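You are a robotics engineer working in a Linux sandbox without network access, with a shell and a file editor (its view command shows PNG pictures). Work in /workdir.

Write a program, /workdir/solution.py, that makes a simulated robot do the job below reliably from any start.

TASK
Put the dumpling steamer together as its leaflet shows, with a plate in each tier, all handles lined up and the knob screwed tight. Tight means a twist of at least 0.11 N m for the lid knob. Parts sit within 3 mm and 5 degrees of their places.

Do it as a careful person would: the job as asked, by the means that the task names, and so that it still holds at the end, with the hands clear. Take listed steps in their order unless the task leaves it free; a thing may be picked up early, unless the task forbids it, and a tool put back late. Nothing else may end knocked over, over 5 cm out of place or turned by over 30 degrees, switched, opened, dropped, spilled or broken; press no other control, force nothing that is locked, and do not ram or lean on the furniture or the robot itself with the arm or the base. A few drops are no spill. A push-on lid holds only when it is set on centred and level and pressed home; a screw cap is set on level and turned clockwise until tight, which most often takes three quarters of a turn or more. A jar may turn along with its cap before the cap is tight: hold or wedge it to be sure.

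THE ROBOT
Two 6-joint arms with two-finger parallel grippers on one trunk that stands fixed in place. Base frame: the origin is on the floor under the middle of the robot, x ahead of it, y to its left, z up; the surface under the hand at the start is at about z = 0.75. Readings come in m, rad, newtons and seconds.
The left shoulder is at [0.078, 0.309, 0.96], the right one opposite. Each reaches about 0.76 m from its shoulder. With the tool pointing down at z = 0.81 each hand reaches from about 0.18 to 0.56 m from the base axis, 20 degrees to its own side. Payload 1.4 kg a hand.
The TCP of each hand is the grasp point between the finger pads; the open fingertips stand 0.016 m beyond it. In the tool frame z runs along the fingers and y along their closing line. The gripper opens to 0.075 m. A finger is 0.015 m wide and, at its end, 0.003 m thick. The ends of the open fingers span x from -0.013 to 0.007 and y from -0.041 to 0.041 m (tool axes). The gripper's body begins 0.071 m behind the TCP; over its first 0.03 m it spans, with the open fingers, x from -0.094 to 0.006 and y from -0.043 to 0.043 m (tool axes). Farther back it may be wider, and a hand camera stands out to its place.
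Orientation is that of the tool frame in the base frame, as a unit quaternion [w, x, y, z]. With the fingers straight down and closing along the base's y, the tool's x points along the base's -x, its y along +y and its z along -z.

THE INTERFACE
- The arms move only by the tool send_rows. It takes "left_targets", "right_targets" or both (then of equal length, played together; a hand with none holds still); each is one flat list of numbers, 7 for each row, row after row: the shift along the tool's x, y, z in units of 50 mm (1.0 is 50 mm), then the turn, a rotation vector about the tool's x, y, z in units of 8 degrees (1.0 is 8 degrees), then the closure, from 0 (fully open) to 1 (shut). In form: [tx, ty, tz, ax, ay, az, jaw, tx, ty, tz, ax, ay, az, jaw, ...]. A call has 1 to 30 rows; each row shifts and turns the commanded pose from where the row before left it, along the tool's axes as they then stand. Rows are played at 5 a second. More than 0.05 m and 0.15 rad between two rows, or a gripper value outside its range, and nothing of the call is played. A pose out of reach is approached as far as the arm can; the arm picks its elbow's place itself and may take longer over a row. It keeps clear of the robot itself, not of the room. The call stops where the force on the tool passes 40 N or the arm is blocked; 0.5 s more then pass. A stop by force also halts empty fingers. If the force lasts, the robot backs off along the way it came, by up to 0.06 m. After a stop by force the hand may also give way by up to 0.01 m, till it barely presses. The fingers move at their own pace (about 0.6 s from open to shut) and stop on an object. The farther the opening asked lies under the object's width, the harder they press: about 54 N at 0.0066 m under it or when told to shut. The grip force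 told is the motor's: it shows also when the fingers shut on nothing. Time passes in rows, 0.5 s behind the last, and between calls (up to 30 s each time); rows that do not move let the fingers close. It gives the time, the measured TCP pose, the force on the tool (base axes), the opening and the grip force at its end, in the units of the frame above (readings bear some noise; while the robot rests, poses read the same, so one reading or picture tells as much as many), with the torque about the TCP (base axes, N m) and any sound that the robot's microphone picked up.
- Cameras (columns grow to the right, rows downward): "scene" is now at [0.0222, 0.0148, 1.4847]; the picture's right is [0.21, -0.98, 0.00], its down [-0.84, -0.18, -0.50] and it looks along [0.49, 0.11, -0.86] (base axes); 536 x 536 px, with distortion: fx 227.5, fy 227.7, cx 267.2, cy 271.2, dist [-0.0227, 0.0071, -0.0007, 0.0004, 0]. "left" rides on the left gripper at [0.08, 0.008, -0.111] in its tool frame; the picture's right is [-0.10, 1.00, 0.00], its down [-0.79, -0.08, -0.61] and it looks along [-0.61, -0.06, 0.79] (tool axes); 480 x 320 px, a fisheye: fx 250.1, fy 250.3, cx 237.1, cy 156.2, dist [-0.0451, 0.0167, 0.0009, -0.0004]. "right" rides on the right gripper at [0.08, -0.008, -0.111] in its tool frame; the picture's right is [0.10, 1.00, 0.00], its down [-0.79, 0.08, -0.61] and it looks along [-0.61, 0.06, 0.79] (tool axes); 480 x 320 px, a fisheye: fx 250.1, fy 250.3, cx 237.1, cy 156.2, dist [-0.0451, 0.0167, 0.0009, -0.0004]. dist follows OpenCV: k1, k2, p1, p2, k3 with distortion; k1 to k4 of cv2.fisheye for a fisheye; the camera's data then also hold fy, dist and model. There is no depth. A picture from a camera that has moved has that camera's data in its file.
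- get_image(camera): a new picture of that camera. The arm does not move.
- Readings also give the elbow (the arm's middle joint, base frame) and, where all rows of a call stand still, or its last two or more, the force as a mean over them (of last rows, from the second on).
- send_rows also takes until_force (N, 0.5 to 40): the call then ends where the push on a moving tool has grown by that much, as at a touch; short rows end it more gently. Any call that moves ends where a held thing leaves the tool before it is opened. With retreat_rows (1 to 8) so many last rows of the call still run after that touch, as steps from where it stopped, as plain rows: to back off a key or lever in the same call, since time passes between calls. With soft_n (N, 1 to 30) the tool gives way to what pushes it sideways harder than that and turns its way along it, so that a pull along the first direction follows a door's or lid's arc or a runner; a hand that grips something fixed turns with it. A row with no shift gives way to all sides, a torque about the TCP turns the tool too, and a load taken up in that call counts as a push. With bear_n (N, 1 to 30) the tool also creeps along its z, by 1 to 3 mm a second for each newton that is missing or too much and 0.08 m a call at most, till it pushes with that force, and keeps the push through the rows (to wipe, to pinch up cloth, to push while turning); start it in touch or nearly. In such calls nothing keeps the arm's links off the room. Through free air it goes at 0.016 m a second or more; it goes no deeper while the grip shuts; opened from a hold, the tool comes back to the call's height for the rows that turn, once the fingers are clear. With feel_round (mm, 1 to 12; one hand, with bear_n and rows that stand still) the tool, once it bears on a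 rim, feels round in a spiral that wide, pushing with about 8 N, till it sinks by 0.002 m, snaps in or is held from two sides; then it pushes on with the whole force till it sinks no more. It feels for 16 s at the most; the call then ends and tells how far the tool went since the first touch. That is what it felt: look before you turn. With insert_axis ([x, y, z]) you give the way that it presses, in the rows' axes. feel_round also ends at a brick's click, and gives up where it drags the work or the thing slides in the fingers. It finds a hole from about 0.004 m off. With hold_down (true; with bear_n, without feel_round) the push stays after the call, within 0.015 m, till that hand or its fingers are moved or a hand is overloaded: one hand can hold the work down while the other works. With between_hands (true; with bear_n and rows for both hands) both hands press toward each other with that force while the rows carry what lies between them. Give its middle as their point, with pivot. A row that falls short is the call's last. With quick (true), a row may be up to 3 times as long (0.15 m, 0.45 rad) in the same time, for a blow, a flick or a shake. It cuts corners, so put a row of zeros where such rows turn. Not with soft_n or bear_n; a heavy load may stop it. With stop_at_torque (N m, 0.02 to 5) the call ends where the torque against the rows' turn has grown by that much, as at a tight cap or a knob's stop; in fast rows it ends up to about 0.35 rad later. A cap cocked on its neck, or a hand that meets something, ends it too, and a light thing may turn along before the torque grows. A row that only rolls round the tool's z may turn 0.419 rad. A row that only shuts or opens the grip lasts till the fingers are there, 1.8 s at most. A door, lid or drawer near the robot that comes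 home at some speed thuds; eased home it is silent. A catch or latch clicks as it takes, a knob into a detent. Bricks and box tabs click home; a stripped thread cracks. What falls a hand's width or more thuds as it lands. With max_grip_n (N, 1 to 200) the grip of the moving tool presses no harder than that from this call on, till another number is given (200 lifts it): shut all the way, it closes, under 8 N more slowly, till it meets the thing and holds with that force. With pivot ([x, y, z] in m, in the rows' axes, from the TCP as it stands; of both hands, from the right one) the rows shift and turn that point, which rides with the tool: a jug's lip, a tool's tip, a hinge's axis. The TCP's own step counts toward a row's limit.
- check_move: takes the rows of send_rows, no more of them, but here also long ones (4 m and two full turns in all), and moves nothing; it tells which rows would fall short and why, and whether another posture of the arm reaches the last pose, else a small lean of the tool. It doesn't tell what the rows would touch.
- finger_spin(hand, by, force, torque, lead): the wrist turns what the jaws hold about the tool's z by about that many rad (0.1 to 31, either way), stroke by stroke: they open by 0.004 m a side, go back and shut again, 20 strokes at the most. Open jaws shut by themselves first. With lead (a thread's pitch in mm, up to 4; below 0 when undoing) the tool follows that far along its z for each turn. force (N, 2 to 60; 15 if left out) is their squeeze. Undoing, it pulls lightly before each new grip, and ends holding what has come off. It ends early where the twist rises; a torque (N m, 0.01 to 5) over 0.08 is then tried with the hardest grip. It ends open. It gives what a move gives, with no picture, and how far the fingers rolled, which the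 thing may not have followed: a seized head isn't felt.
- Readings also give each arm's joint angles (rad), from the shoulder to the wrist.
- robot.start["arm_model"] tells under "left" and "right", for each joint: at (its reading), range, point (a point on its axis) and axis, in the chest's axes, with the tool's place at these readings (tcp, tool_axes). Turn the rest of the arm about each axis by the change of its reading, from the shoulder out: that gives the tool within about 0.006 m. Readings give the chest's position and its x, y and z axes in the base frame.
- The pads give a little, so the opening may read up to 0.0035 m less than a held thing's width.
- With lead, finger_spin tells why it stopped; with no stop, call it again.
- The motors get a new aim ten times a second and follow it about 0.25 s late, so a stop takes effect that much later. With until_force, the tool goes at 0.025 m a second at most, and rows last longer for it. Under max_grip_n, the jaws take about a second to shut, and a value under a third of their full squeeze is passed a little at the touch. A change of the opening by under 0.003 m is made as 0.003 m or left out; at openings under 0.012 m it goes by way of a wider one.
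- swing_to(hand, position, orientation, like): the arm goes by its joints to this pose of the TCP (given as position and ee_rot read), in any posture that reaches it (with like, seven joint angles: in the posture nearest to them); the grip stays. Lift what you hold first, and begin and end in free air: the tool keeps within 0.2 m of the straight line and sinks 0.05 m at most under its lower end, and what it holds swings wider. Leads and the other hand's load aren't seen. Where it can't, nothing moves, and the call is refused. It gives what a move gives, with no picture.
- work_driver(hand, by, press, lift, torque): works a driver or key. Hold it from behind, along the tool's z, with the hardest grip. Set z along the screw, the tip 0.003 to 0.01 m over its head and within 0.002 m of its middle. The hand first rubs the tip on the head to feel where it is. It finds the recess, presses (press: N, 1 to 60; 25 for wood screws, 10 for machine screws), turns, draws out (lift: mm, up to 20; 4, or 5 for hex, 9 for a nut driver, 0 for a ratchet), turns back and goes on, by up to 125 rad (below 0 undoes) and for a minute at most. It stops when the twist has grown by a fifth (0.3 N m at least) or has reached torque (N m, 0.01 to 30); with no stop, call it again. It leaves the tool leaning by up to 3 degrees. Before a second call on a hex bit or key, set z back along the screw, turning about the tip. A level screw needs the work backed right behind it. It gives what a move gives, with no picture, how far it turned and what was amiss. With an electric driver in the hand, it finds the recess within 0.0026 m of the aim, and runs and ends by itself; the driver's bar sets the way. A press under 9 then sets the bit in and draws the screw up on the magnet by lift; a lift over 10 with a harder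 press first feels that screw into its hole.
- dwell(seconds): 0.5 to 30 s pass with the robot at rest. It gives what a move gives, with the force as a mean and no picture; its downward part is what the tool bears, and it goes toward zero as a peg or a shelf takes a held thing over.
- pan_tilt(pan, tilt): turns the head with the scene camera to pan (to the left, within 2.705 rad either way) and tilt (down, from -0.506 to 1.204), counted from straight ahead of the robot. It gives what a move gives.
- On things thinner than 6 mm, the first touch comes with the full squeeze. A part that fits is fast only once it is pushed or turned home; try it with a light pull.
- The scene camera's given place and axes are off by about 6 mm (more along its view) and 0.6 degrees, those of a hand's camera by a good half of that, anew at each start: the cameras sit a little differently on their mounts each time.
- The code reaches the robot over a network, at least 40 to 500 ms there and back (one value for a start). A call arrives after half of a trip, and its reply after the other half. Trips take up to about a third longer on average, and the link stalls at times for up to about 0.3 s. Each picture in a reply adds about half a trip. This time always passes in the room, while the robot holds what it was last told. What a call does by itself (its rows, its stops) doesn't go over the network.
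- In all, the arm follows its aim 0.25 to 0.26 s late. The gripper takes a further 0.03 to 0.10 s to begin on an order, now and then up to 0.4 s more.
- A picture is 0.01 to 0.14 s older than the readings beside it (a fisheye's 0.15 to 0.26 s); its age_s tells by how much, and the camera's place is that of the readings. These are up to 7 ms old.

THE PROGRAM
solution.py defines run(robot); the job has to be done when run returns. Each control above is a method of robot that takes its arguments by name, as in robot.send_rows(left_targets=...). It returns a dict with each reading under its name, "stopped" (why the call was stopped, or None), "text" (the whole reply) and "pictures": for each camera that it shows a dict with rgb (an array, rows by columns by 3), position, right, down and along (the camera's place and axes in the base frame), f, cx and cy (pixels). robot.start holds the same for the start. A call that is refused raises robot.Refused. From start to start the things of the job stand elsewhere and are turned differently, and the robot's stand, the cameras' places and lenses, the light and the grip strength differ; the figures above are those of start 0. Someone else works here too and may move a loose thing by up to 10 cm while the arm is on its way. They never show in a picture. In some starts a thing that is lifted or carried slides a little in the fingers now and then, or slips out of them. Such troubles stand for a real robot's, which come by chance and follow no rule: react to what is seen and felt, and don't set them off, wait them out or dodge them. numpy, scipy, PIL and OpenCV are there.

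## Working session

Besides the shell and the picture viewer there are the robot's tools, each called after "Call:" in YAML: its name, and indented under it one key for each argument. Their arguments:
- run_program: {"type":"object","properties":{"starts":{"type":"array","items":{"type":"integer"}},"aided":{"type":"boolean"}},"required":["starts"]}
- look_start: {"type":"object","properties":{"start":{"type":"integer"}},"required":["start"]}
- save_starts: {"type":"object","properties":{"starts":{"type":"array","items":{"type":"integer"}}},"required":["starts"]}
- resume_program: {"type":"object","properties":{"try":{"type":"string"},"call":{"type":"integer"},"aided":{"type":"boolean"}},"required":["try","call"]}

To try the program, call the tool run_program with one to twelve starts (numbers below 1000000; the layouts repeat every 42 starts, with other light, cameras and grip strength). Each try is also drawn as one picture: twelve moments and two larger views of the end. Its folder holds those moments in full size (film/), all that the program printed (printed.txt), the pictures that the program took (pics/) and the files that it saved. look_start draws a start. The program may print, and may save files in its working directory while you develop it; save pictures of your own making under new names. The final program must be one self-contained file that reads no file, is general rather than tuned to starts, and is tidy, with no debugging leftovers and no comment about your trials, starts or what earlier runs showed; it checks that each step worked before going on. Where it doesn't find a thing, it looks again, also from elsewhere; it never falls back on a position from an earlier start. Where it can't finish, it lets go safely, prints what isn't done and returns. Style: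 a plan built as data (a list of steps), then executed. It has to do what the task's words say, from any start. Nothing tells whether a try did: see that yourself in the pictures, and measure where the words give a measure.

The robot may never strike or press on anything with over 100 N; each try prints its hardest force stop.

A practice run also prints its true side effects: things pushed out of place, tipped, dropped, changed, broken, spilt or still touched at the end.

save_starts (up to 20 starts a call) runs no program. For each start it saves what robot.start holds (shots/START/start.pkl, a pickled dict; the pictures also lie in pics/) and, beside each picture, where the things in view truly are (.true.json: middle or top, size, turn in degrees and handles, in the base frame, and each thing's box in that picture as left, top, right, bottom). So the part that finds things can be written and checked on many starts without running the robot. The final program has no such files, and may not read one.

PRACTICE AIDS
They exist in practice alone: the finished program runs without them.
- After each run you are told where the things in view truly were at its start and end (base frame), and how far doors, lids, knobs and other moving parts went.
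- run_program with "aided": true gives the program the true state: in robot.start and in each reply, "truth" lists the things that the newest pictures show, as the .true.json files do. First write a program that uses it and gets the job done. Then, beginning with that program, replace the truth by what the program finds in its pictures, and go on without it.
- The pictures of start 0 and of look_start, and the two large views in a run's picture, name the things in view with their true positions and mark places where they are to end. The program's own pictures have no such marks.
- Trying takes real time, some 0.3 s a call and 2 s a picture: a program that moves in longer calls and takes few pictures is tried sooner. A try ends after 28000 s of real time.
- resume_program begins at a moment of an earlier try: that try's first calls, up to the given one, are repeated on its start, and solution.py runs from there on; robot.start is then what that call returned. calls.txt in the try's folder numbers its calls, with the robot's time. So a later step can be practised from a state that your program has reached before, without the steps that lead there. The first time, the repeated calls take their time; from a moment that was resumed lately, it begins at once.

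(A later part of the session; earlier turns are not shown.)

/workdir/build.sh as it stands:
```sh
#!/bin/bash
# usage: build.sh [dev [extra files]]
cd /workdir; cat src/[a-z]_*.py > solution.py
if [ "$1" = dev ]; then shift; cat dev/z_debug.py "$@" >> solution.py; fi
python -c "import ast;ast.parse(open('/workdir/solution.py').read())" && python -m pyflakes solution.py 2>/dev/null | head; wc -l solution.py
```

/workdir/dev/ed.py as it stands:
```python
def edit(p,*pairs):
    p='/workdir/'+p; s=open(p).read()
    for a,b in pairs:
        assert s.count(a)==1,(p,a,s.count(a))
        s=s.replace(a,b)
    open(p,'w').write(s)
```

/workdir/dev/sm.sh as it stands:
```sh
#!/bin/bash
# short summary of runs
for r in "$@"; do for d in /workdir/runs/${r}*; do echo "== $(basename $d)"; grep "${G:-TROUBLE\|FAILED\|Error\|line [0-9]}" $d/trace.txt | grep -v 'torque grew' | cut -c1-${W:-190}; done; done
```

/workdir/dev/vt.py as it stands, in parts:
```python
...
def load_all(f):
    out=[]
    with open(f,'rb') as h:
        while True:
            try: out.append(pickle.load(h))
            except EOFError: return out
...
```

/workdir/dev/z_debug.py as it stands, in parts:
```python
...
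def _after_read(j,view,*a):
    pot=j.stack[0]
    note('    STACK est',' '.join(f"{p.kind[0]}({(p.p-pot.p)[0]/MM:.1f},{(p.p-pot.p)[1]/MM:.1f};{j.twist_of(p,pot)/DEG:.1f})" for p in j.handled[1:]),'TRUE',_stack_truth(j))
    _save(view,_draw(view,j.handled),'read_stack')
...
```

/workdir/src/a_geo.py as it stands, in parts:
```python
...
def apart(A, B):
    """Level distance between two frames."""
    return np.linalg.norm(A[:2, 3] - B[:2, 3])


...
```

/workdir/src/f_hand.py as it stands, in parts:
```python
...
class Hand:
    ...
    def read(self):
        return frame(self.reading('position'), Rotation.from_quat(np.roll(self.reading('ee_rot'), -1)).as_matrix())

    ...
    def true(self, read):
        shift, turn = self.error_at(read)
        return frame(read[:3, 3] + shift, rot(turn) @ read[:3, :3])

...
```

Call:
run_program:
  starts: [21,34,20,23]
  aided: true

```text
start 21: the program ran to its end; ended at 9 s after 8 calls; force stops 0; side effects: none; picture: runs/027_start21/film.png
truly, at the start (base frame, m): steamer pot middle [0.403, 0.097, 0.785], turned -91.0 degrees; steamer tier middle [0.315, 0.34, 0.784], turned -62.0 degrees; perforated plate middle [0.375, -0.092, 0.77], turned -97.0 degrees; steamer tier middle [0.485, 0.34, 0.784], turned -62.0 degrees; perforated plate middle [0.548, -0.152, 0.77], turned -101.0 degrees; steamer tier middle [0.315, 0.53, 0.784], turned -62.0 degrees; perforated plate middle [0.345, -0.349, 0.77], turned -66.0 degrees; steamer lid middle [0.485, 0.53, 0.78], turned -62.0 degrees; lid knob middle [0.211, -0.105, 0.762], turned 146.0 degrees; tier board middle [0.4, 0.435, 0.754], turned -90.0 degrees; plate board middle [0.419, -0.201, 0.754], turned -91.0 degrees
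truly, at the end (base frame, m): steamer pot middle [0.403, 0.097, 0.785], turned -91.0 degrees; steamer tier middle [0.315, 0.34, 0.784], turned -62.0 degrees; perforated plate middle [0.375, -0.092, 0.77], turned -97.0 degrees; steamer tier middle [0.485, 0.34, 0.784], turned -62.0 degrees; perforated plate middle [0.548, -0.152, 0.77], turned -101.0 degrees; steamer tier middle [0.315, 0.53, 0.784], turned -62.0 degrees; perforated plate middle [0.345, -0.349, 0.77], turned -66.0 degrees; steamer lid middle [0.485, 0.53, 0.78], turned -62.0 degrees; lid knob middle [0.211, -0.105, 0.762], turned 146.0 degrees; plate board middle [0.419, -0.201, 0.754], turned -91.0 degrees; tier board middle [0.4, 0.435, 0.754], turned -90.0 degrees
ob,name,*a); note('DONE' if r else 'FAILED',name)
                         ~~~~~~~~^^^^^^^^^^^^^
  File "solution.py", line 1881, in attempt
    step(job, *arguments)
    ~~~~^^^^^^^^^^^^^^^^^
  File "solution.py", line 1799, in prepare
    pots = self.find('pot')
  File "solution.py", line 1469, in find
    return [part for part in parts if self.on_stack(part)] or parts
                                      ~~~~~~~~~~~~~^^^^^^
  File "solution.py", line 1203, in on_stack
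    return apart(part.T, self.stack[0].T) < .06
                         ~~~~~~~~~~^^^
IndexError: list index out of range

time 8.0 calls 8 pics 3 cpu 5

start 34: the program ran to its end; ended at 11 s after 8 calls; force stops 0; side effects: none; picture: runs/027_start34/film.png
truly, at the start (base frame, m): steamer pot middle [0.421, 0.163, 0.785], turned -89.0 degrees; steamer tier middle [0.315, 0.39, 0.784], turned -62.0 degrees; perforated plate middle [0.272, -0.031, 0.77], turned 80.0 degrees; steamer tier middle [0.485, 0.39, 0.784], turned -62.0 degrees; perforated plate middle [0.543, -0.117, 0.77], turned 62.0 degrees; steamer tier middle [0.315, 0.58, 0.784], turned -62.0 degrees; perforated plate middle [0.264, -0.24, 0.77], turned -35.0 degrees; steamer lid middle [0.547, 0.605, 0.78], turned 2.0 degrees; lid knob middle [0.424, -0.329, 0.762], turned -10.0 degrees; plate board middle [0.392, -0.122, 0.754], turned -91.0 degrees; tier board middle [0.4, 0.485, 0.754], turned -90.0 degrees
truly, at the end (base frame, m): steamer pot middle [0.421, 0.163, 0.785], turned -89.0 degrees; steamer tier middle [0.315, 0.39, 0.784], turned -62.0 degrees; perforated plate middle [0.272, -0.031, 0.77], turned 80.0 degrees; steamer tier middle [0.485, 0.39, 0.784], turned -62.0 degrees; perforated plate middle [0.543, -0.117, 0.77], turned 62.0 degrees; steamer tier middle [0.315, 0.58, 0.784], turned -62.0 degrees; perforated plate middle [0.264, -0.24, 0.77], turned -35.0 degrees; steamer lid middle [0.547, 0.605, 0.78], turned 2.0 degrees; lid knob middle [0.424, -0.329, 0.762], turned -10.0 degrees; tier board middle [0.4, 0.485, 0.754], turned -90.0 degrees; plate board middle [0.392, -0.122, 0.754], turned -91.0 degrees
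ob,name,*a); note('DONE' if r else 'FAILED',name)
                         ~~~~~~~~^^^^^^^^^^^^^
  File "solution.py", line 1881, in attempt
    step(job, *arguments)
    ~~~~^^^^^^^^^^^^^^^^^
  File "solution.py", line 1799, in prepare
    pots = self.find('pot')
  File "solution.py", line 1469, in find
    return [part for part in parts if self.on_stack(part)] or parts
                                      ~~~~~~~~~~~~~^^^^^^
  File "solution.py", line 1203, in on_stack
    return apart(part.T, self.stack[0].T) < .06
                         ~~~~~~~~~~^^^
IndexError: list index out of range

time 9.6 calls 8 pics 3 cpu 4

start 20: the program ran to its end; ended at 10 s after 8 calls; force stops 0; side effects: none; picture: runs/027_start20/film.png
truly, at the start (base frame, m): steamer pot middle [0.362, 0.111, 0.785], turned -96.0 degrees; steamer tier middle [0.265, 0.34, 0.784], turned -62.0 degrees; perforated plate middle [0.28, -0.111, 0.77], turned -1.0 degrees; steamer tier middle [0.514, 0.308, 0.783], turned -173.0 degrees; perforated plate middle [0.438, -0.333, 0.77], turned -157.0 degrees; steamer tier middle [0.254, 0.6, 0.784], turned -65.0 degrees; perforated plate middle [0.247, -0.312, 0.77], turned -22.0 degrees; steamer lid middle [0.505, 0.546, 0.78], turned -69.0 degrees; lid knob middle [0.209, 0.071, 0.762], turned 169.0 degrees; tier board middle [0.35, 0.435, 0.754], turned -90.0 degrees; plate board middle [0.374, -0.18, 0.754], turned -92.0 degrees
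truly, at the end (base frame, m): steamer pot middle [0.362, 0.111, 0.785], turned -96.0 degrees; steamer tier middle [0.265, 0.34, 0.784], turned -62.0 degrees; perforated plate middle [0.28, -0.111, 0.77], turned -1.0 degrees; steamer tier middle [0.514, 0.308, 0.783], turned -173.0 degrees; perforated plate middle [0.438, -0.333, 0.77], turned -157.0 degrees; steamer tier middle [0.254, 0.6, 0.784], turned -65.0 degrees; perforated plate middle [0.247, -0.312, 0.77], turned -22.0 degrees; steamer lid middle [0.505, 0.546, 0.78], turned -69.0 degrees; lid knob middle [0.209, 0.071, 0.762], turned 169.0 degrees; plate board middle [0.374, -0.18, 0.754], turned -92.0 degrees; tier board middle [0.35, 0.435, 0.754], turned -90.0 degrees
ob,name,*a); note('DONE' if r else 'FAILED',name)
                         ~~~~~~~~^^^^^^^^^^^^^
  File "solution.py", line 1881, in attempt
    step(job, *arguments)
    ~~~~^^^^^^^^^^^^^^^^^
  File "solution.py", line 1799, in prepare
    pots = self.find('pot')
  File "solution.py", line 1469, in find
    return [part for part in parts if self.on_stack(part)] or parts
                                      ~~~~~~~~~~~~~^^^^^^
  File "solution.py", line 1203, in on_stack
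    return apart(part.T, self.stack[0].T) < .06
                         ~~~~~~~~~~^^^
IndexError: list index out of range

time 8.9 calls 8 pics 3 cpu 4

start 23: the program ran to its end; ended at 11 s after 8 calls; force stops 0; side effects: none; picture: runs/027_start23/film.png
truly, at the start (base frame, m): steamer pot middle [0.475, 0.168, 0.785], turned -90.0 degrees; steamer tier middle [0.365, 0.39, 0.784], turned -62.0 degrees; perforated plate middle [0.357, -0.03, 0.77], turned 149.0 degrees; steamer tier middle [0.535, 0.39, 0.784], turned -62.0 degrees; perforated plate middle [0.532, -0.043, 0.77], turned -90.0 degrees; steamer tier middle [0.365, 0.58, 0.784], turned -62.0 degrees; perforated plate middle [0.472, -0.246, 0.77], turned 173.0 degrees; steamer lid middle [0.535, 0.58, 0.78], turned -62.0 degrees; lid knob middle [0.612, 0.134, 0.762], turned 176.0 degrees; plate board middle [0.45, -0.125, 0.754], turned -90.0 degrees; tier board middle [0.45, 0.485, 0.754], turned -90.0 degrees
truly, at the end (base frame, m): steamer pot middle [0.475, 0.168, 0.785], turned -90.0 degrees; steamer tier middle [0.365, 0.39, 0.784], turned -62.0 degrees; perforated plate middle [0.357, -0.03, 0.77], turned 149.0 degrees; steamer tier middle [0.535, 0.39, 0.784], turned -62.0 degrees; perforated plate middle [0.532, -0.043, 0.77], turned -90.0 degrees; steamer tier middle [0.365, 0.58, 0.784], turned -62.0 degrees; perforated plate middle [0.472, -0.246, 0.77], turned 173.0 degrees; steamer lid middle [0.535, 0.58, 0.78], turned -62.0 degrees; lid knob middle [0.612, 0.134, 0.762], turned 176.0 degrees; plate board middle [0.45, -0.125, 0.754], turned -90.0 degrees; tier board middle [0.45, 0.485, 0.754], turned -90.0 degrees
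ob,name,*a); note('DONE' if r else 'FAILED',name)
                         ~~~~~~~~^^^^^^^^^^^^^
  File "solution.py", line 1881, in attempt
    step(job, *arguments)
    ~~~~^^^^^^^^^^^^^^^^^
  File "solution.py", line 1799, in prepare
    pots = self.find('pot')
  File "solution.py", line 1469, in find
    return [part for part in parts if self.on_stack(part)] or parts
                                      ~~~~~~~~~~~~~^^^^^^
  File "solution.py", line 1203, in on_stack
    return apart(part.T, self.stack[0].T) < .06
                         ~~~~~~~~~~^^^
IndexError: list index out of range

time 9.8 calls 8 pics 3 cpu 4
```

```bash
cd /workdir && python - <<'EOF'
exec(open('dev/ed.py').read())
edit('src/h_job.py',("        return apart(part.T, self.stack[0].T) < .06\n","        return any(apart(part.T, pot.T) < .06 for pot in self.stack[:1])\n"))
EOF
./build.sh dev
```

```text
2043 solution.py
```

Call:
run_program:
  starts: [21,34,20,23]
  aided: true

```text
start 21: the program ran to its end; ended at 898 s after 430 calls; force stops 0; side effects: none; picture: runs/028_start21/film.png
truly, at the start (base frame, m): steamer pot middle [0.403, 0.097, 0.785], turned -91.0 degrees; steamer tier middle [0.315, 0.34, 0.784], turned -62.0 degrees; perforated plate middle [0.375, -0.092, 0.77], turned -97.0 degrees; steamer tier middle [0.485, 0.34, 0.784], turned -62.0 degrees; perforated plate middle [0.548, -0.152, 0.77], turned -101.0 degrees; steamer tier middle [0.315, 0.53, 0.784], turned -62.0 degrees; perforated plate middle [0.345, -0.349, 0.77], turned -66.0 degrees; steamer lid middle [0.485, 0.53, 0.78], turned -62.0 degrees; lid knob middle [0.211, -0.105, 0.762], turned 146.0 degrees; tier board middle [0.4, 0.435, 0.754], turned -90.0 degrees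; plate board middle [0.419, -0.201, 0.754], turned -91.0 degrees
truly, at the end (base frame, m): steamer pot middle [0.403, 0.097, 0.785], turned -91.0 degrees; steamer tier middle [0.406, 0.095, 0.92], turned -91.0 degrees; steamer tier middle [0.405, 0.097, 0.836], turned -91.0 degrees; steamer tier middle [0.406, 0.096, 0.878], turned -91.0 degrees; steamer lid middle [0.408, 0.096, 0.958], turned -91.0 degrees; lid knob middle [0.408, 0.096, 0.98], turned 143.0 degrees; plate board middle [0.419, -0.201, 0.754], turned -91.0 degrees; tier board middle [0.413, 0.448, 0.754], turned -89.0 degrees
time 897.4 calls 430 pics 124 cpu 117

start 34: the program ran to its end; ended at 1083 s after 470 calls; force stops 0; side effects: none; picture: runs/028_start34/film.png
truly, at the start (base frame, m): steamer pot middle [0.421, 0.163, 0.785], turned -89.0 degrees; steamer tier middle [0.315, 0.39, 0.784], turned -62.0 degrees; perforated plate middle [0.272, -0.031, 0.77], turned 80.0 degrees; steamer tier middle [0.485, 0.39, 0.784], turned -62.0 degrees; perforated plate middle [0.543, -0.117, 0.77], turned 62.0 degrees; steamer tier middle [0.315, 0.58, 0.784], turned -62.0 degrees; perforated plate middle [0.264, -0.24, 0.77], turned -35.0 degrees; steamer lid middle [0.547, 0.605, 0.78], turned 2.0 degrees; lid knob middle [0.424, -0.329, 0.762], turned -10.0 degrees; plate board middle [0.392, -0.122, 0.754], turned -91.0 degrees; tier board middle [0.4, 0.485, 0.754], turned -90.0 degrees
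truly, at the end (base frame, m): steamer pot middle [0.423, 0.162, 0.785], turned -90.0 degrees; steamer tier middle [0.424, 0.161, 0.836], turned -89.0 degrees; steamer tier middle [0.422, 0.161, 0.878], turned -90.0 degrees; steamer tier middle [0.422, 0.16, 0.92], turned -89.0 degrees; steamer lid middle [0.423, 0.16, 0.958], turned -90.0 degrees; lid knob middle [0.423, 0.16, 0.98], turned -139.0 degrees; tier board middle [0.4, 0.485, 0.754], turned -90.0 degrees; plate board middle [0.392, -0.121, 0.754], turned -91.0 degrees
plate in the third tier: the plate is not in the right hand
time 1082.6 calls 470 pics 141 cpu 112

start 20: the program ran to its end; ended at 1051 s after 452 calls; force stops 0; side effects: none; picture: runs/028_start20/film.png
truly, at the start (base frame, m): steamer pot middle [0.362, 0.111, 0.785], turned -96.0 degrees; steamer tier middle [0.265, 0.34, 0.784], turned -62.0 degrees; perforated plate middle [0.28, -0.111, 0.77], turned -1.0 degrees; steamer tier middle [0.514, 0.308, 0.783], turned -173.0 degrees; perforated plate middle [0.438, -0.333, 0.77], turned -157.0 degrees; steamer tier middle [0.254, 0.6, 0.784], turned -65.0 degrees; perforated plate middle [0.247, -0.312, 0.77], turned -22.0 degrees; steamer lid middle [0.505, 0.546, 0.78], turned -69.0 degrees; lid knob middle [0.209, 0.071, 0.762], turned 169.0 degrees; tier board middle [0.35, 0.435, 0.754], turned -90.0 degrees; plate board middle [0.374, -0.18, 0.754], turned -92.0 degrees
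truly, at the end (base frame, m): steamer pot middle [0.362, 0.111, 0.785], turned -96.0 degrees; steamer tier middle [0.366, 0.111, 0.878], turned -96.0 degrees; steamer tier middle [0.366, 0.112, 0.92], turned 84.0 degrees; steamer tier middle [0.364, 0.111, 0.836], turned -95.0 degrees; steamer lid middle [0.367, 0.112, 0.958], turned -96.0 degrees; lid knob middle [0.367, 0.112, 0.98], turned 113.0 degrees; plate board middle [0.374, -0.18, 0.754], turned -92.0 degrees; tier board middle [0.35, 0.435, 0.754], turned -90.0 degrees
knob within reach: the right camera does not find the knob
time 1050.6 calls 452 pics 134 cpu 162

start 23: the program ran to its end; ended at 1202 s after 531 calls; force stops 0; side effects: none; picture: runs/028_start23/film.png
truly, at the start (base frame, m): steamer pot middle [0.475, 0.168, 0.785], turned -90.0 degrees; steamer tier middle [0.365, 0.39, 0.784], turned -62.0 degrees; perforated plate middle [0.357, -0.03, 0.77], turned 149.0 degrees; steamer tier middle [0.535, 0.39, 0.784], turned -62.0 degrees; perforated plate middle [0.532, -0.043, 0.77], turned -90.0 degrees; steamer tier middle [0.365, 0.58, 0.784], turned -62.0 degrees; perforated plate middle [0.472, -0.246, 0.77], turned 173.0 degrees; steamer lid middle [0.535, 0.58, 0.78], turned -62.0 degrees; lid knob middle [0.612, 0.134, 0.762], turned 176.0 degrees; plate board middle [0.45, -0.125, 0.754], turned -90.0 degrees; tier board middle [0.45, 0.485, 0.754], turned -90.0 degrees
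truly, at the end (base frame, m): steamer pot middle [0.474, 0.166, 0.785], turned -93.0 degrees; steamer tier middle [0.476, 0.165, 0.92], turned -93.0 degrees; steamer tier middle [0.477, 0.165, 0.878], turned -92.0 degrees; steamer tier middle [0.475, 0.165, 0.836], turned -92.0 degrees; steamer lid middle [0.477, 0.164, 0.958], turned -94.0 degrees; lid knob middle [0.477, 0.164, 0.98], turned 177.0 degrees; plate board middle [0.45, -0.125, 0.754], turned -90.0 degrees; tier board middle [0.45, 0.485, 0.754], turned -90.0 degrees
knob within reach: the left camera does not find the knob
first tier on the pot: the tier does not sit in its place
plate in the third tier: the plate is not in the right hand
time 1202.0 calls 531 pics 152 cpu 149
```

```bash
cd /workdir && python - <<'EOF'
exec(open('dev/vt.py').read())
C=load_all('runs/028_start21/calls.pkl'); last=None
for i,(n,k,rep,who) in enumerate(C):
    for t in rep.get('truth',[]):
        if t['name']=='tier board' and t['centre']!=last: print(i+1,who,t['centre']); last=t['centre']
EOF
sed -n '/STEP knob on/,/DONE knob on/p' runs/028_start21/trace.txt | grep -v 'bias\|in hand' | cut -c1-170 | grep 'PLAN\|POSES\|set_down\|jaws 0\|pick<' | head -40; for s in 20 23; do grep -B5 -A0 'TROUBLE' runs/028_start$s/trace.txt | grep -v 'bias\|torque\|KNOB\|stroke\|screw\|jaws\|^--' | cut -c1-190; done
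```

```text
1 prepare<attempt<attempt<run [0.4, 0.435, 0.754]
252 play<move<set_down<fetch [0.405, 0.44, 0.754]
280 play<move<set_down<fetch [0.413, 0.448, 0.754]
 430.7 c232   pic77 POSES 24 57 -1 -4 -9 1 -11 -3 9 13 43 42 25 -7 8 8 4 23 18 6 6 2 1 11 2 -1 knob err [-1.9 -2.6  2.5] yaw 0.0 tilt 179.9/180
 450.1 c237   pic78 POSES 22 69 -3 9 25 26 26 18 17 -5 -3 13 0 -14 14 -3 41 37 -5 -3 19 22 31 28 23 4 knob err [-3.8 -9.7  2.4] yaw 0.0 tilt 180.0/180
 450.1 c237 PLAN knob left final False cost 0.1 from [ 207.0 -115.0  776.0] to [341.0 345.0 773.0] tilt 33 yaw 40 -> 60
 462.4 c240   pic79 look<pick<fetch q 0.46 (0+41) moved 8.5 0.7 knob err [-3.9 -9.2  0.5] yaw 0.0 tilt 180.0/180 [0.2s]
 464.4 c242   pic80 look<pick<fetch q 0.45 (0+48) moved 1.9 0.1 knob err [-4.0 -9.0  0.1] yaw 0.0 tilt 180.0/180 [0.2s]
 467.3 c243 left pick<fetch n2 to [ 208 -113  779] off [-1.9 -1.0  0.5] 0.2 F [-0.2  0.7  1.2] Tz -0.03 
 467.3 c244   pic81 look<pick<fetch q 0.49 (0+48) moved 2.3 0.1 knob err [-4.3 -9.1  0.4] yaw 0.0 tilt 179.9/180 [0.2s]
 469.8 c245 left jaws 0 -> 30.4 23.4
 471.5 c246 left pick<fetch n1 to [ 211 -113  813] off [1.1 0.0 0.4] 0.3 F [ 0.7  0.2 -2.0] Tz -0.01 
 480.5 c249 left travel<set_down n3 to [337 342 803] off [-2.9 -1.0 -3.3] 0.8 F [-0.1 -2.1  3.8] Tz 0.06 
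 480.5 c250   pic83 find_load<view<set_down q 0.59 (0+33) moved 0.5 0.1 knob [0.0s]
 481.8 c251 left reach<set_down n1 to [340 342 793] off [ 0.4 -0.2  0.2] 0.3 F [-2.7  2.1  3.9] Tz -0.10 
 485.1 c252 left set_down<fetch n1 to [347 347 776] off [ 7.0  5.0 11.4] 3.0 F [-4.6 -1.9 10.1] Tz 0.02 
 486.4 c253 left set_down<fetch n1 to [346 346 778] off [6.0 3.8 5.1] 2.0 F [-0.3 -0.2 -1.5] Tz 0.01 
 489.5 c255 left release<set_down n2 to [336 329 815] off [-1.2 -1.4 -2.2] 1.4 F [ 0.6  0.5 -1.3] Tz -0.02 
 497.1 c260   pic85 POSES 12 23 7 -4 38 36 2 23 29 28 20 17 7 5 5 77 78 3 -8 3 15 19 4 -2 14 8 knob err [ 2.6  5.3 -3.8] yaw 0.0 tilt 97.0/98
 497.1 c260 PLAN knob left final False cost 1.3 from [348.0 351.0 772.0] to [298.0 306.0 757.0] tilt 33 yaw 59 -> 60
 507.2 c263   pic86 look<pick<fetch q 0.63 (0+44) moved 10.3 0.5 knob err [ 1.6  5.7 -5.9] yaw 0.0 tilt 97.2/98 [0.3s]
 509.3 c265   pic87 look<pick<fetch q 0.71 (0+52) moved 4.6 1.4 knob err [ 1.2  5.8 -7.2] yaw 0.0 tilt 97.5/98 [0.2s]
 513.4 c267 left pick<fetch n2 to [357 370 775] off [-1.0 -0.3  0.4] 0.2 F [-0.9  0.9  0.4] Tz -0.06 
 513.4 c268   pic88 look<pick<fetch q 0.65 (0+63) moved 2.7 1.8 knob err [ 1.0  5.4 -7.5] yaw 0.0 tilt 97.8/98 [0.2s]
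 518.1 c273   pic89 look<pick<fetch q 0.71 (0+62) moved 0.3 1.0 knob err [ 1.1  5.4 -7.6] yaw 0.0 tilt 97.9/98 [0.2s]
 520.7 c274 left jaws 0 -> 30.7 24.0
 522.3 c275 left pick<fetch n1 to [359 369 809] off [0.6 0.5 0.6] 0.6 F [ 1.3  1.0 -1.1] Tz 0.01 
 526.9 c277 left travel<set_down n3 to [294 304 807] off [-2.3  0.7 -0.8] 1.0 F [ 0.5 -0.8  1.7] Tz -0.01 
 526.9 c278   pic91 find_load<view<set_down q 0.75 (0+47) moved 0.2 0.4 knob [0.0s]
 528.5 c279 left reach<set_down n1 to [296 303 794] off [ 0.2 -0.5  0.2] 0.5 F [-0.4  0.0  1.2] Tz -0.03 
 531.7 c280 left set_down<fetch n1 to [302 308 778] off [ 6.0  4.7 12.4] 3.7 F [-3.5 -2.0 12.6] Tz -0.02 
 533.2 c281 left set_down<fetch n1 to [302 306 780] off [5.5 2.7 5.4] 2.3 F [ 0.3 -0.8 -1.9] Tz 0.03 
 536.3 c283 left release<set_down n2 to [291 291 816] off [-1.1  0.2 -1.8] 0.8 F [ 0.9  1.1 -1.0] Tz 0.00 
 545.8 c288   pic93 POSES 74 19 1 -3 7 8 -4 2 33 43 29 26 43 33 4 17 40 36 16 10 5 15 11 12 13 5 knob err [ 4.5  2.4 -5.2] yaw 0.0 tilt 0.0/0
 545.8 c288 PLAN knob left final True cost 0.2 from [308.0 316.0 753.0] to [409.0  95.0 972.0] tilt 25 yaw -40 -> -41
 557.2 c291   pic94 look<pick<fetch q 0.75 (0+47) moved 6.1 1.2 knob err [ 3.9  3.1 -5.5] yaw 0.0 tilt 0.3/0 [0.1s]
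 559.0 c293   pic95 look<pick<fetch q 0.75 (0+53) moved 1.7 1.2 knob err [ 3.6  3.2 -5.1] yaw 0.0 tilt 0.5/0 [0.1s]
 561.6 c294 left pick<fetch n2 to [302 320 781] off [-0.6 -0.1 -0.9] 0.3 F [0.3 0.5 1.3] Tz -0.01 
 561.6 c295   pic96 look<pick<fetch q 0.76 (0+56) moved 0.7 1.3 knob err [ 3.6  3.2 -5.0] yaw 0.0 tilt 0.7/0 [0.1s]
 564.0 c296 left jaws 0 -> 30.9 22.8
 565.6 c297 left pick<fetch n1 to [302 321 817] off [0.5 0.5 1.4] 0.3 F [ 0.2 -0.4 -2.4] Tz 0.01 
  42.8 c20 PLAN knob right final False cost 1.5 from [201.0  63.0 751.0] to [480.0 -80.0 754.0] tilt 45 yaw 139 -> 80
  58.8 c21 left travel<park n3 to [ 170  549 1019] off [ 0.2 -0.6 -1.4] 0.6 F [-0.5 -2.4 -1.3] Tz 0.05 
  66.3 c23 right travel<pick n3 to [222  45 835] off [0.3 0.3 1.5] 0.4 F [-0.9 -1.0  0.2] Tz -0.04 
  66.3 c24   pic9 look<pick<lay_out_knob q 0.19 (0+50) moved 10.6 2.5 knob err [-7.3 -7.3  1.8] yaw 0.0 tilt 0.4/0 [0.1s]
  66.3 c24 TROUBLE the right camera does not find the knob look<pick<lay_out_knob
  68.3 c24 left travel<pick n3 to [592 142 836] off [ 0.3  1.5 -0.2] 0.2 F [ 2.8 -0.4  0.4] Tz 0.02 
  68.3 c25   pic10 look<pick<lay_out_knob q 0.32 (0+33) moved 5.3 0.6 knob err [2.1 1.2 2.5] yaw 0.0 tilt 0.1/0 [0.2s]
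  70.7 c26 left reach<pick n1 to [601 136 809] off [ 0.6 -1.6  3.3] 0.8 F [-1.7  0.4  0.3] Tz -0.04 
  70.7 c27   pic11 look<pick<lay_out_knob q -0.33 (0+15) moved 0.0 0.0 knob err [2.1 1.2 2.5] yaw 0.0 tilt 0.1/0 [0.2s]
  70.7 c27 TROUBLE the left camera does not find the knob look<pick<lay_out_knob
 222.7 c92 left release<add n2 to [413 154 901] off [ 4.4 -1.9  1.1] 1.4 F [ 0.0 -0.6  0.1] Tz 0.00 
 222.7 c93   pic31 look<accept<add q 0.72 (258+9) moved 2.7 1.2 tier err [3.9 0.3 3.6] yaw -0.1 tilt 0.6/0 [0.6s]
 222.7 c93     misfit accept<add 1.2 3.6 0.3 TRUE tier-pot [ 1.0  0.0 60.0] yaw 0 tilt 0 EST [ 0.9  0.8 63.6] yaw 0.2 tilt 0.3
 222.7 c93 TROUBLE the tier does not sit in its place add<attempt<attempt
 541.4 c255 right fit_in<add n1 to [476 168 975] off [0.3 0.7 3.1] 0.2 F [ 2.8  3.2 -0.1] Tz -0.01 TRUE plate-pot [  7.0   0.0 202.5] yaw 79 tilt 8 EST [  5.3   4.0 201.6] yaw -89.9 tilt 9.2
 545.3 c256 right fit_in<add n2 to [473 163 960] off [ 0.9 -0.3  3.4] 0.8 F [-3.0 -2.9 -2.1] Tz -0.01 TRUE plate-pot [  4.0  -6.0 185.5] yaw 80 tilt 0 EST [  1.2  -2.3 185.5] yaw -90.0 tilt 
 548.2 c257 right fit_in<add n2 to [475 167 943] off [-0.2  1.1  5.2] 0.5 F [10.1 10.3  1.9] Tz 0.02 TRUE plate-pot [  6.0  -2.0 167.5] yaw 81 tilt 0 EST [  2.7   2.1 168.3] yaw -89.7 tilt 0
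 548.2 c258   pic85 find_load<view<look q 0.12 (95+31) moved 3.0 1.4 plate [0.0s]
 548.2 c258   pic85 find_load<view<look q 0.14 (95+30) moved 3.7 1.5 plate [0.2s]
 548.2 c258 TROUBLE the plate is not in the right hand find_load<view<look
```

```bash
cd /workdir && G='STACK' W=150 dev/sm.sh 028 | awk '{$1="";$2="";print}' | sed 's/STACK est//; s/pot .*//' | awk 'length>60' | cut -c1-150 | head -60
```

```text
   t(1.1,-0.5;0.7) t(2.7,0.9;0.4) t(2.2,2.9;0.4) TRUE t(2,0;1) t(3,0;0) t(3,2;0) 
   t(0.9,-0.0;0.8) t(2.7,1.0;0.4) t(3.4,2.7;0.1) l(4.4,2.3;0.3) TRUE t(2,0;1) t(3,0;0) t(4,1;0) l(6,0;0) 
   t(1.1,0.1;0.9) t(3.1,1.2;0.3) t(3.7,2.4;0.2) l(4.0,2.4;-0.3) TRUE t(2,0;1) t(3,0;0) t(4,1;0) l(4,-1;0) k(4,-1;26) 
   t(1.1,0.2;0.3) t(3.0,1.9;0.4) t(4.0,3.0;0.2) l(4.0,1.0;-0.1) TRUE t(2,0;1) t(3,0;0) t(4,1;0) l(4,-1;0) k(4,-1;26) 
   t(1.1,0.3;1.0) t(3.0,2.5;0.4) t(4.0,2.8;0.1) l(4.4,0.5;-0.4) TRUE t(2,0;1) t(3,0;0) t(4,1;0) l(4,-1;0) k(4,-1;26) 
   t(1.3,0.4;0.7) t(3.1,2.7;0.5) t(4.1,2.8;0.2) l(4.3,0.3;-0.3) TRUE t(2,0;1) t(3,0;0) t(4,1;0) l(4,-1;0) k(4,-1;26) 
   t(1.4,0.6;0.8) t(3.5,1.7;0.5) t(3.9,2.2;0.1) l(4.8,1.5;-0.4) TRUE t(2,0;1) t(4,0;0) t(4,1;0) l(5,1;0) k(5,1;29) 
   t(0.8,-0.9;-0.0) t(2.4,-0.4;0.5) TRUE t(0,-1;0) t(1,-1;0) 
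   t(0.7,-0.8;0.0) t(2.2,-0.6;0.1) t(3.4,-0.8;0.1) TRUE t(0,-1;0) t(1,-1;0) t(2,-1;0) 
   t(0.3,-0.9;-0.6) t(1.9,-0.6;-0.5) t(3.5,0.2;0.2) l(5.8,-0.7;-0.4) TRUE t(0,-1;0) t(1,-1;0) t(3,0;1) l(4,0;1) 
   t(0.3,-0.9;0.4) t(2.5,-0.6;0.3) t(3.6,0.4;1.5) l(6.3,0.4;0.3) TRUE t(0,-1;0) t(1,-1;0) t(3,0;1) l(4,0;0) k(4,0;54) 
   t(0.3,-1.3;0.4) t(2.1,-0.4;0.5) t(3.5,0.7;1.4) l(6.8,0.3;-0.1) TRUE t(0,-1;0) t(1,-1;0) t(3,0;1) l(4,0;0) k(4,0;54) 
   t(0.6,-1.3;-15.8) t(2.3,-0.4;0.5) t(3.1,0.2;1.6) l(6.6,0.8;0.0) TRUE t(0,-1;0) t(1,-1;0) t(3,0;1) l(4,0;0) k(4,0;54) 
   t(0.4,-1.4;-15.9) t(2.0,-0.1;0.7) t(3.3,-0.1;1.4) l(7.0,0.9;-0.3) TRUE t(0,-1;0) t(1,-1;0) t(3,0;1) l(4,0;0) k(4,0;54) 
   t(0.3,-0.1;0.3) t(3.1,0.4;0.8) t(3.3,-0.4;1.5) l(7.1,0.9;-0.7) TRUE t(2,0;0) t(3,-1;0) t(3,-2;0) l(5,-1;0) k(5,-1;54) 
   t(0.8,-0.6;-0.0) t(2.4,0.4;0.7) t(2.8,0.9;1.8) TRUE t(1,-2;0) t(3,-2;1) t(3,-4;1) 
   t(0.1,0.5;0.7) t(2.0,0.4;2.0) t(3.3,0.8;-8.5) l(3.9,1.4;2.4) TRUE t(0,0;1) t(1,-1;3) t(2,-2;-8) l(4,-3;2) 
   t(0.2,0.1;0.7) t(1.7,0.8;2.1) t(3.5,1.3;-8.5) l(3.8,0.9;2.6) TRUE t(0,0;1) t(1,-1;3) t(2,-2;-8) l(4,-3;2) 
   t(0.5,-0.2;0.7) t(1.4,1.9;2.2) t(3.0,1.4;-8.4) l(4.3,0.1;2.1) TRUE t(0,0;1) t(1,-1;3) t(2,-2;-8) l(4,-3;2) 
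   t(0.6,-0.6;0.8) t(1.5,2.2;2.2) t(2.9,1.5;-8.4) l(4.1,0.0;2.2) TRUE t(0,0;1) t(1,-1;3) t(2,-2;-8) l(4,-3;2) 
   t(0.3,0.4;1.1) t(2.0,1.8;2.7) t(3.8,1.5;-8.1) l(4.0,-0.3;-8.5) TRUE t(0,0;1) t(1,-1;3) t(3,-2;-8) l(2,-3;-8) 
   t(0.4,1.1;1.3) t(2.1,1.2;2.9) t(4.0,1.7;-8.1) l(4.0,0.1;-8.1) TRUE t(0,0;1) t(1,-1;3) t(3,-2;-8) l(2,-3;-8) 
   t(0.3,1.5;0.7) t(1.8,0.8;2.3) t(5.2,1.8;-9.7) l(3.3,-0.6;-8.5) TRUE t(0,0;1) t(1,-1;3) t(3,-2;-8) l(2,-3;-8) 
   t(0.1,1.6;0.7) t(1.5,0.6;2.4) t(5.7,1.6;-10.3) l(2.9,-1.0;-8.4) TRUE t(0,0;1) t(1,-1;3) t(3,-2;-8) l(2,-3;-8) 
   t(0.7,1.7;1.3) t(1.9,0.7;0.3) t(4.5,1.9;-10.0) l(3.9,-0.9;-9.9) TRUE t(0,0;1) t(0,-2;0) t(2,-1;-10) l(1,-2;-10) 
   t(1.0,1.5;1.3) t(2.5,0.6;0.2) t(4.0,2.0;-9.7) l(3.4,-0.7;-9.7) TRUE t(0,0;1) t(0,-2;0) t(2,-1;-10) l(1,-2;-10) 
   t(1.6,1.3;0.7) t(2.3,0.8;0.5) t(3.5,1.6;-9.5) l(3.2,-0.2;-9.8) TRUE t(0,0;1) t(0,-2;0) t(2,-1;-10) l(1,-2;-10) 
   t(0.7,1.2;1.2) t(2.2,1.0;1.5) t(4.0,2.2;-0.7) l(3.6,-0.1;-0.4) TRUE t(0,0;1) t(1,0;1) t(2,1;0) l(1,0;0) 
   t(0.4,1.1;1.3) t(2.4,0.8;1.4) t(3.7,2.0;-0.5) l(4.9,0.2;-1.6) TRUE t(0,0;1) t(1,0;1) t(2,1;0) l(3,0;-2) k(3,0;89) 
   t(0.9,0.4;1.3) t(2.5,1.2;1.6) t(3.7,2.0;-0.4) l(4.5,0.4;-1.5) TRUE t(0,0;1) t(1,0;1) t(2,1;0) l(3,0;-2) k(3,0;89) 
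   t(1.0,-0.2;1.4) t(2.3,1.2;1.6) t(3.3,2.0;-0.3) l(5.0,1.0;-1.8) TRUE t(0,0;1) t(1,0;1) t(2,1;0) l(3,0;-2) k(3,0;89) 
   t(1.1,-0.1;0.7) t(2.5,0.9;1.6) t(3.1,2.0;-0.2) l(4.8,1.3;-1.8) TRUE t(0,0;1) t(1,0;1) t(2,1;0) l(3,0;-2) k(3,0;89) 
   t(0.9,1.0;1.6) t(3.1,0.8;1.6) t(2.9,1.6;0.3) l(5.0,0.8;-1.0) TRUE t(1,-1;1) t(3,-1;1) t(2,-1;0) l(3,-2;-1) k(3,-2;-90) 
   t(0.7,-0.4;-0.2) t(1.8,-0.6;-0.7) TRUE t(0,0;0) t(1,0;-1) 
   t(0.9,-0.6;-0.0) t(1.5,-1.5;0.2) t(0.9,-0.3;1.4) TRUE t(1,-1;0) t(1,-3;0) t(1,-5;1) 
   t(0.6,0.1;0.3) t(1.0,-1.4;0.3) t(1.4,-0.2;1.1) l(1.4,-1.4;-0.4) TRUE t(1,-1;0) t(1,-3;0) t(2,-2;1) l(2,-3;-1) 
   t(0.3,0.4;0.3) t(0.5,-1.5;0.4) t(1.1,-0.3;1.1) l(1.9,-0.9;-0.4) TRUE t(1,-1;0) t(1,-3;0) t(2,-2;1) l(3,-3;-1) k(3,-3;-50) po
   t(0.0,-0.2;0.4) t(0.1,-1.0;0.5) t(1.0,0.1;1.2) l(2.7,-1.2;-0.6) TRUE t(1,-1;0) t(1,-3;0) t(2,-2;1) l(3,-3;-1) k(3,-3;-50) po
   t(0.1,-0.1;-15.9) t(0.1,-0.7;0.6) t(0.9,-0.2;1.2) l(2.8,-1.3;-0.9) TRUE t(1,-1;0) t(1,-3;0) t(2,-2;1) l(3,-3;-1) k(3,-3;-50)
   t(0.0,0.2;-16.5) t(-0.1,-0.6;0.7) t(0.9,-0.6;1.2) l(3.0,-1.3;-1.0) TRUE t(1,-1;0) t(1,-3;0) t(2,-2;1) l(3,-3;-1) k(3,-3;-50)
   t(0.4,0.0;1.1) t(-0.2,-0.2;0.3) t(0.0,-1.3;1.6) l(3.4,-0.6;-0.6) TRUE t(1,-1;1) t(-1,-1;0) t(-1,-2;1) l(0,-2;0) k(0,-2;-49)
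```

```bash
cd /workdir && python -c "
import cv2; im=cv2.imread('runs/028_start21/film.png'); print(im.shape)
import json; print(json.dumps(json.load(open('shots/0/pics/000_scene.true.json')))[:1500])"; ls runs/028_start21 runs/028_start21/film | head -50
```

```text
(1000, 1280, 3)
{"time_s": 0.0, "things": [{"name": "steamer pot", "centre": [0.407, 0.154, 0.785], "size": [0.188, 0.144, 0.07], "yaw": -91.0, "tilt": 0, "foot_top_z": [0.75, 0.82], "box": [225, 250, 280, 294]}, {"name": "steamer tier", "centre": [0.346, 0.393, 0.784], "size": [0.188, 0.144, 0.052], "yaw": -59.0, "tilt": 0, "foot_top_z": [0.758, 0.81], "box": [154, 254, 210, 295]}, {"name": "perforated plate", "centre": [0.316, -0.077, 0.77], "size": [0.134, 0.134, 0.025], "yaw": 172.0, "tilt": 0, "foot_top_z": [0.758, 0.783], "box": [293, 293, 334, 330]}, {"name": "steamer tier", "centre": [0.516, 0.403, 0.784], "size": [0.188, 0.144, 0.052], "yaw": -59.0, "tilt": 0, "foot_top_z": [0.758, 0.81], "box": [171, 219, 221, 255]}, {"name": "perforated plate", "centre": [0.575, -0.093, 0.768], "size": [0.134, 0.134, 0.025], "yaw": 76.0, "tilt": 5, "foot_top_z": [0.749, 0.788], "box": [307, 237, 341, 265]}, {"name": "steamer tier", "centre": [0.334, 0.582, 0.784], "size": [0.188, 0.144, 0.052], "yaw": -59.0, "tilt": 0, "foot_top_z": [0.758, 0.81], "box": [104, 248, 159, 288]}, {"name": "perforated plate", "centre": [0.296, -0.248, 0.77], "size": [0.134, 0.134, 0.025], "yaw": -2.0, "tilt": 0, "foot_top_z": [0.758, 0.783], "box": [343, 307, 386, 348]}, {"name": "steamer lid", "centre": [0.504, 0.593, 0.78], "size": [0.188, 0.144, 0.044], "yaw": -59.0, "tilt": 0, "foot_top_z": [0.758, 0.802], "box": [128, 221, 177, 250]}, {"name": "lid knob", "centre": [0.486, -0.266, 0.77], "size": [0.032, 0.032, 0.
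runs/028_start21:
calls.pkl
calls.txt
cases.pkl
film
film.png
fits
pics
pics.pkl
printed.txt
snap105.pkl
snap109.pkl
snap136.pkl
snap14.pkl
snap163.pkl
snap167.pkl
snap195.pkl
snap224.pkl
snap228.pkl
snap23.pkl
snap310.pkl
snap424.pkl
snap427.pkl
snap430.pkl
snap48.pkl
snap52.pkl
snap81.pkl
solution.py
surveys.pkl
trace.txt

runs/028_start21/film:
00_0s.png
01_29s.png
02_75s.png
03_112s.png
04_163s.png
05_225s.png
06_336s.png
07_450s.png
08_571s.png
09_672s.png
10_793s.png
11_898s.png
```

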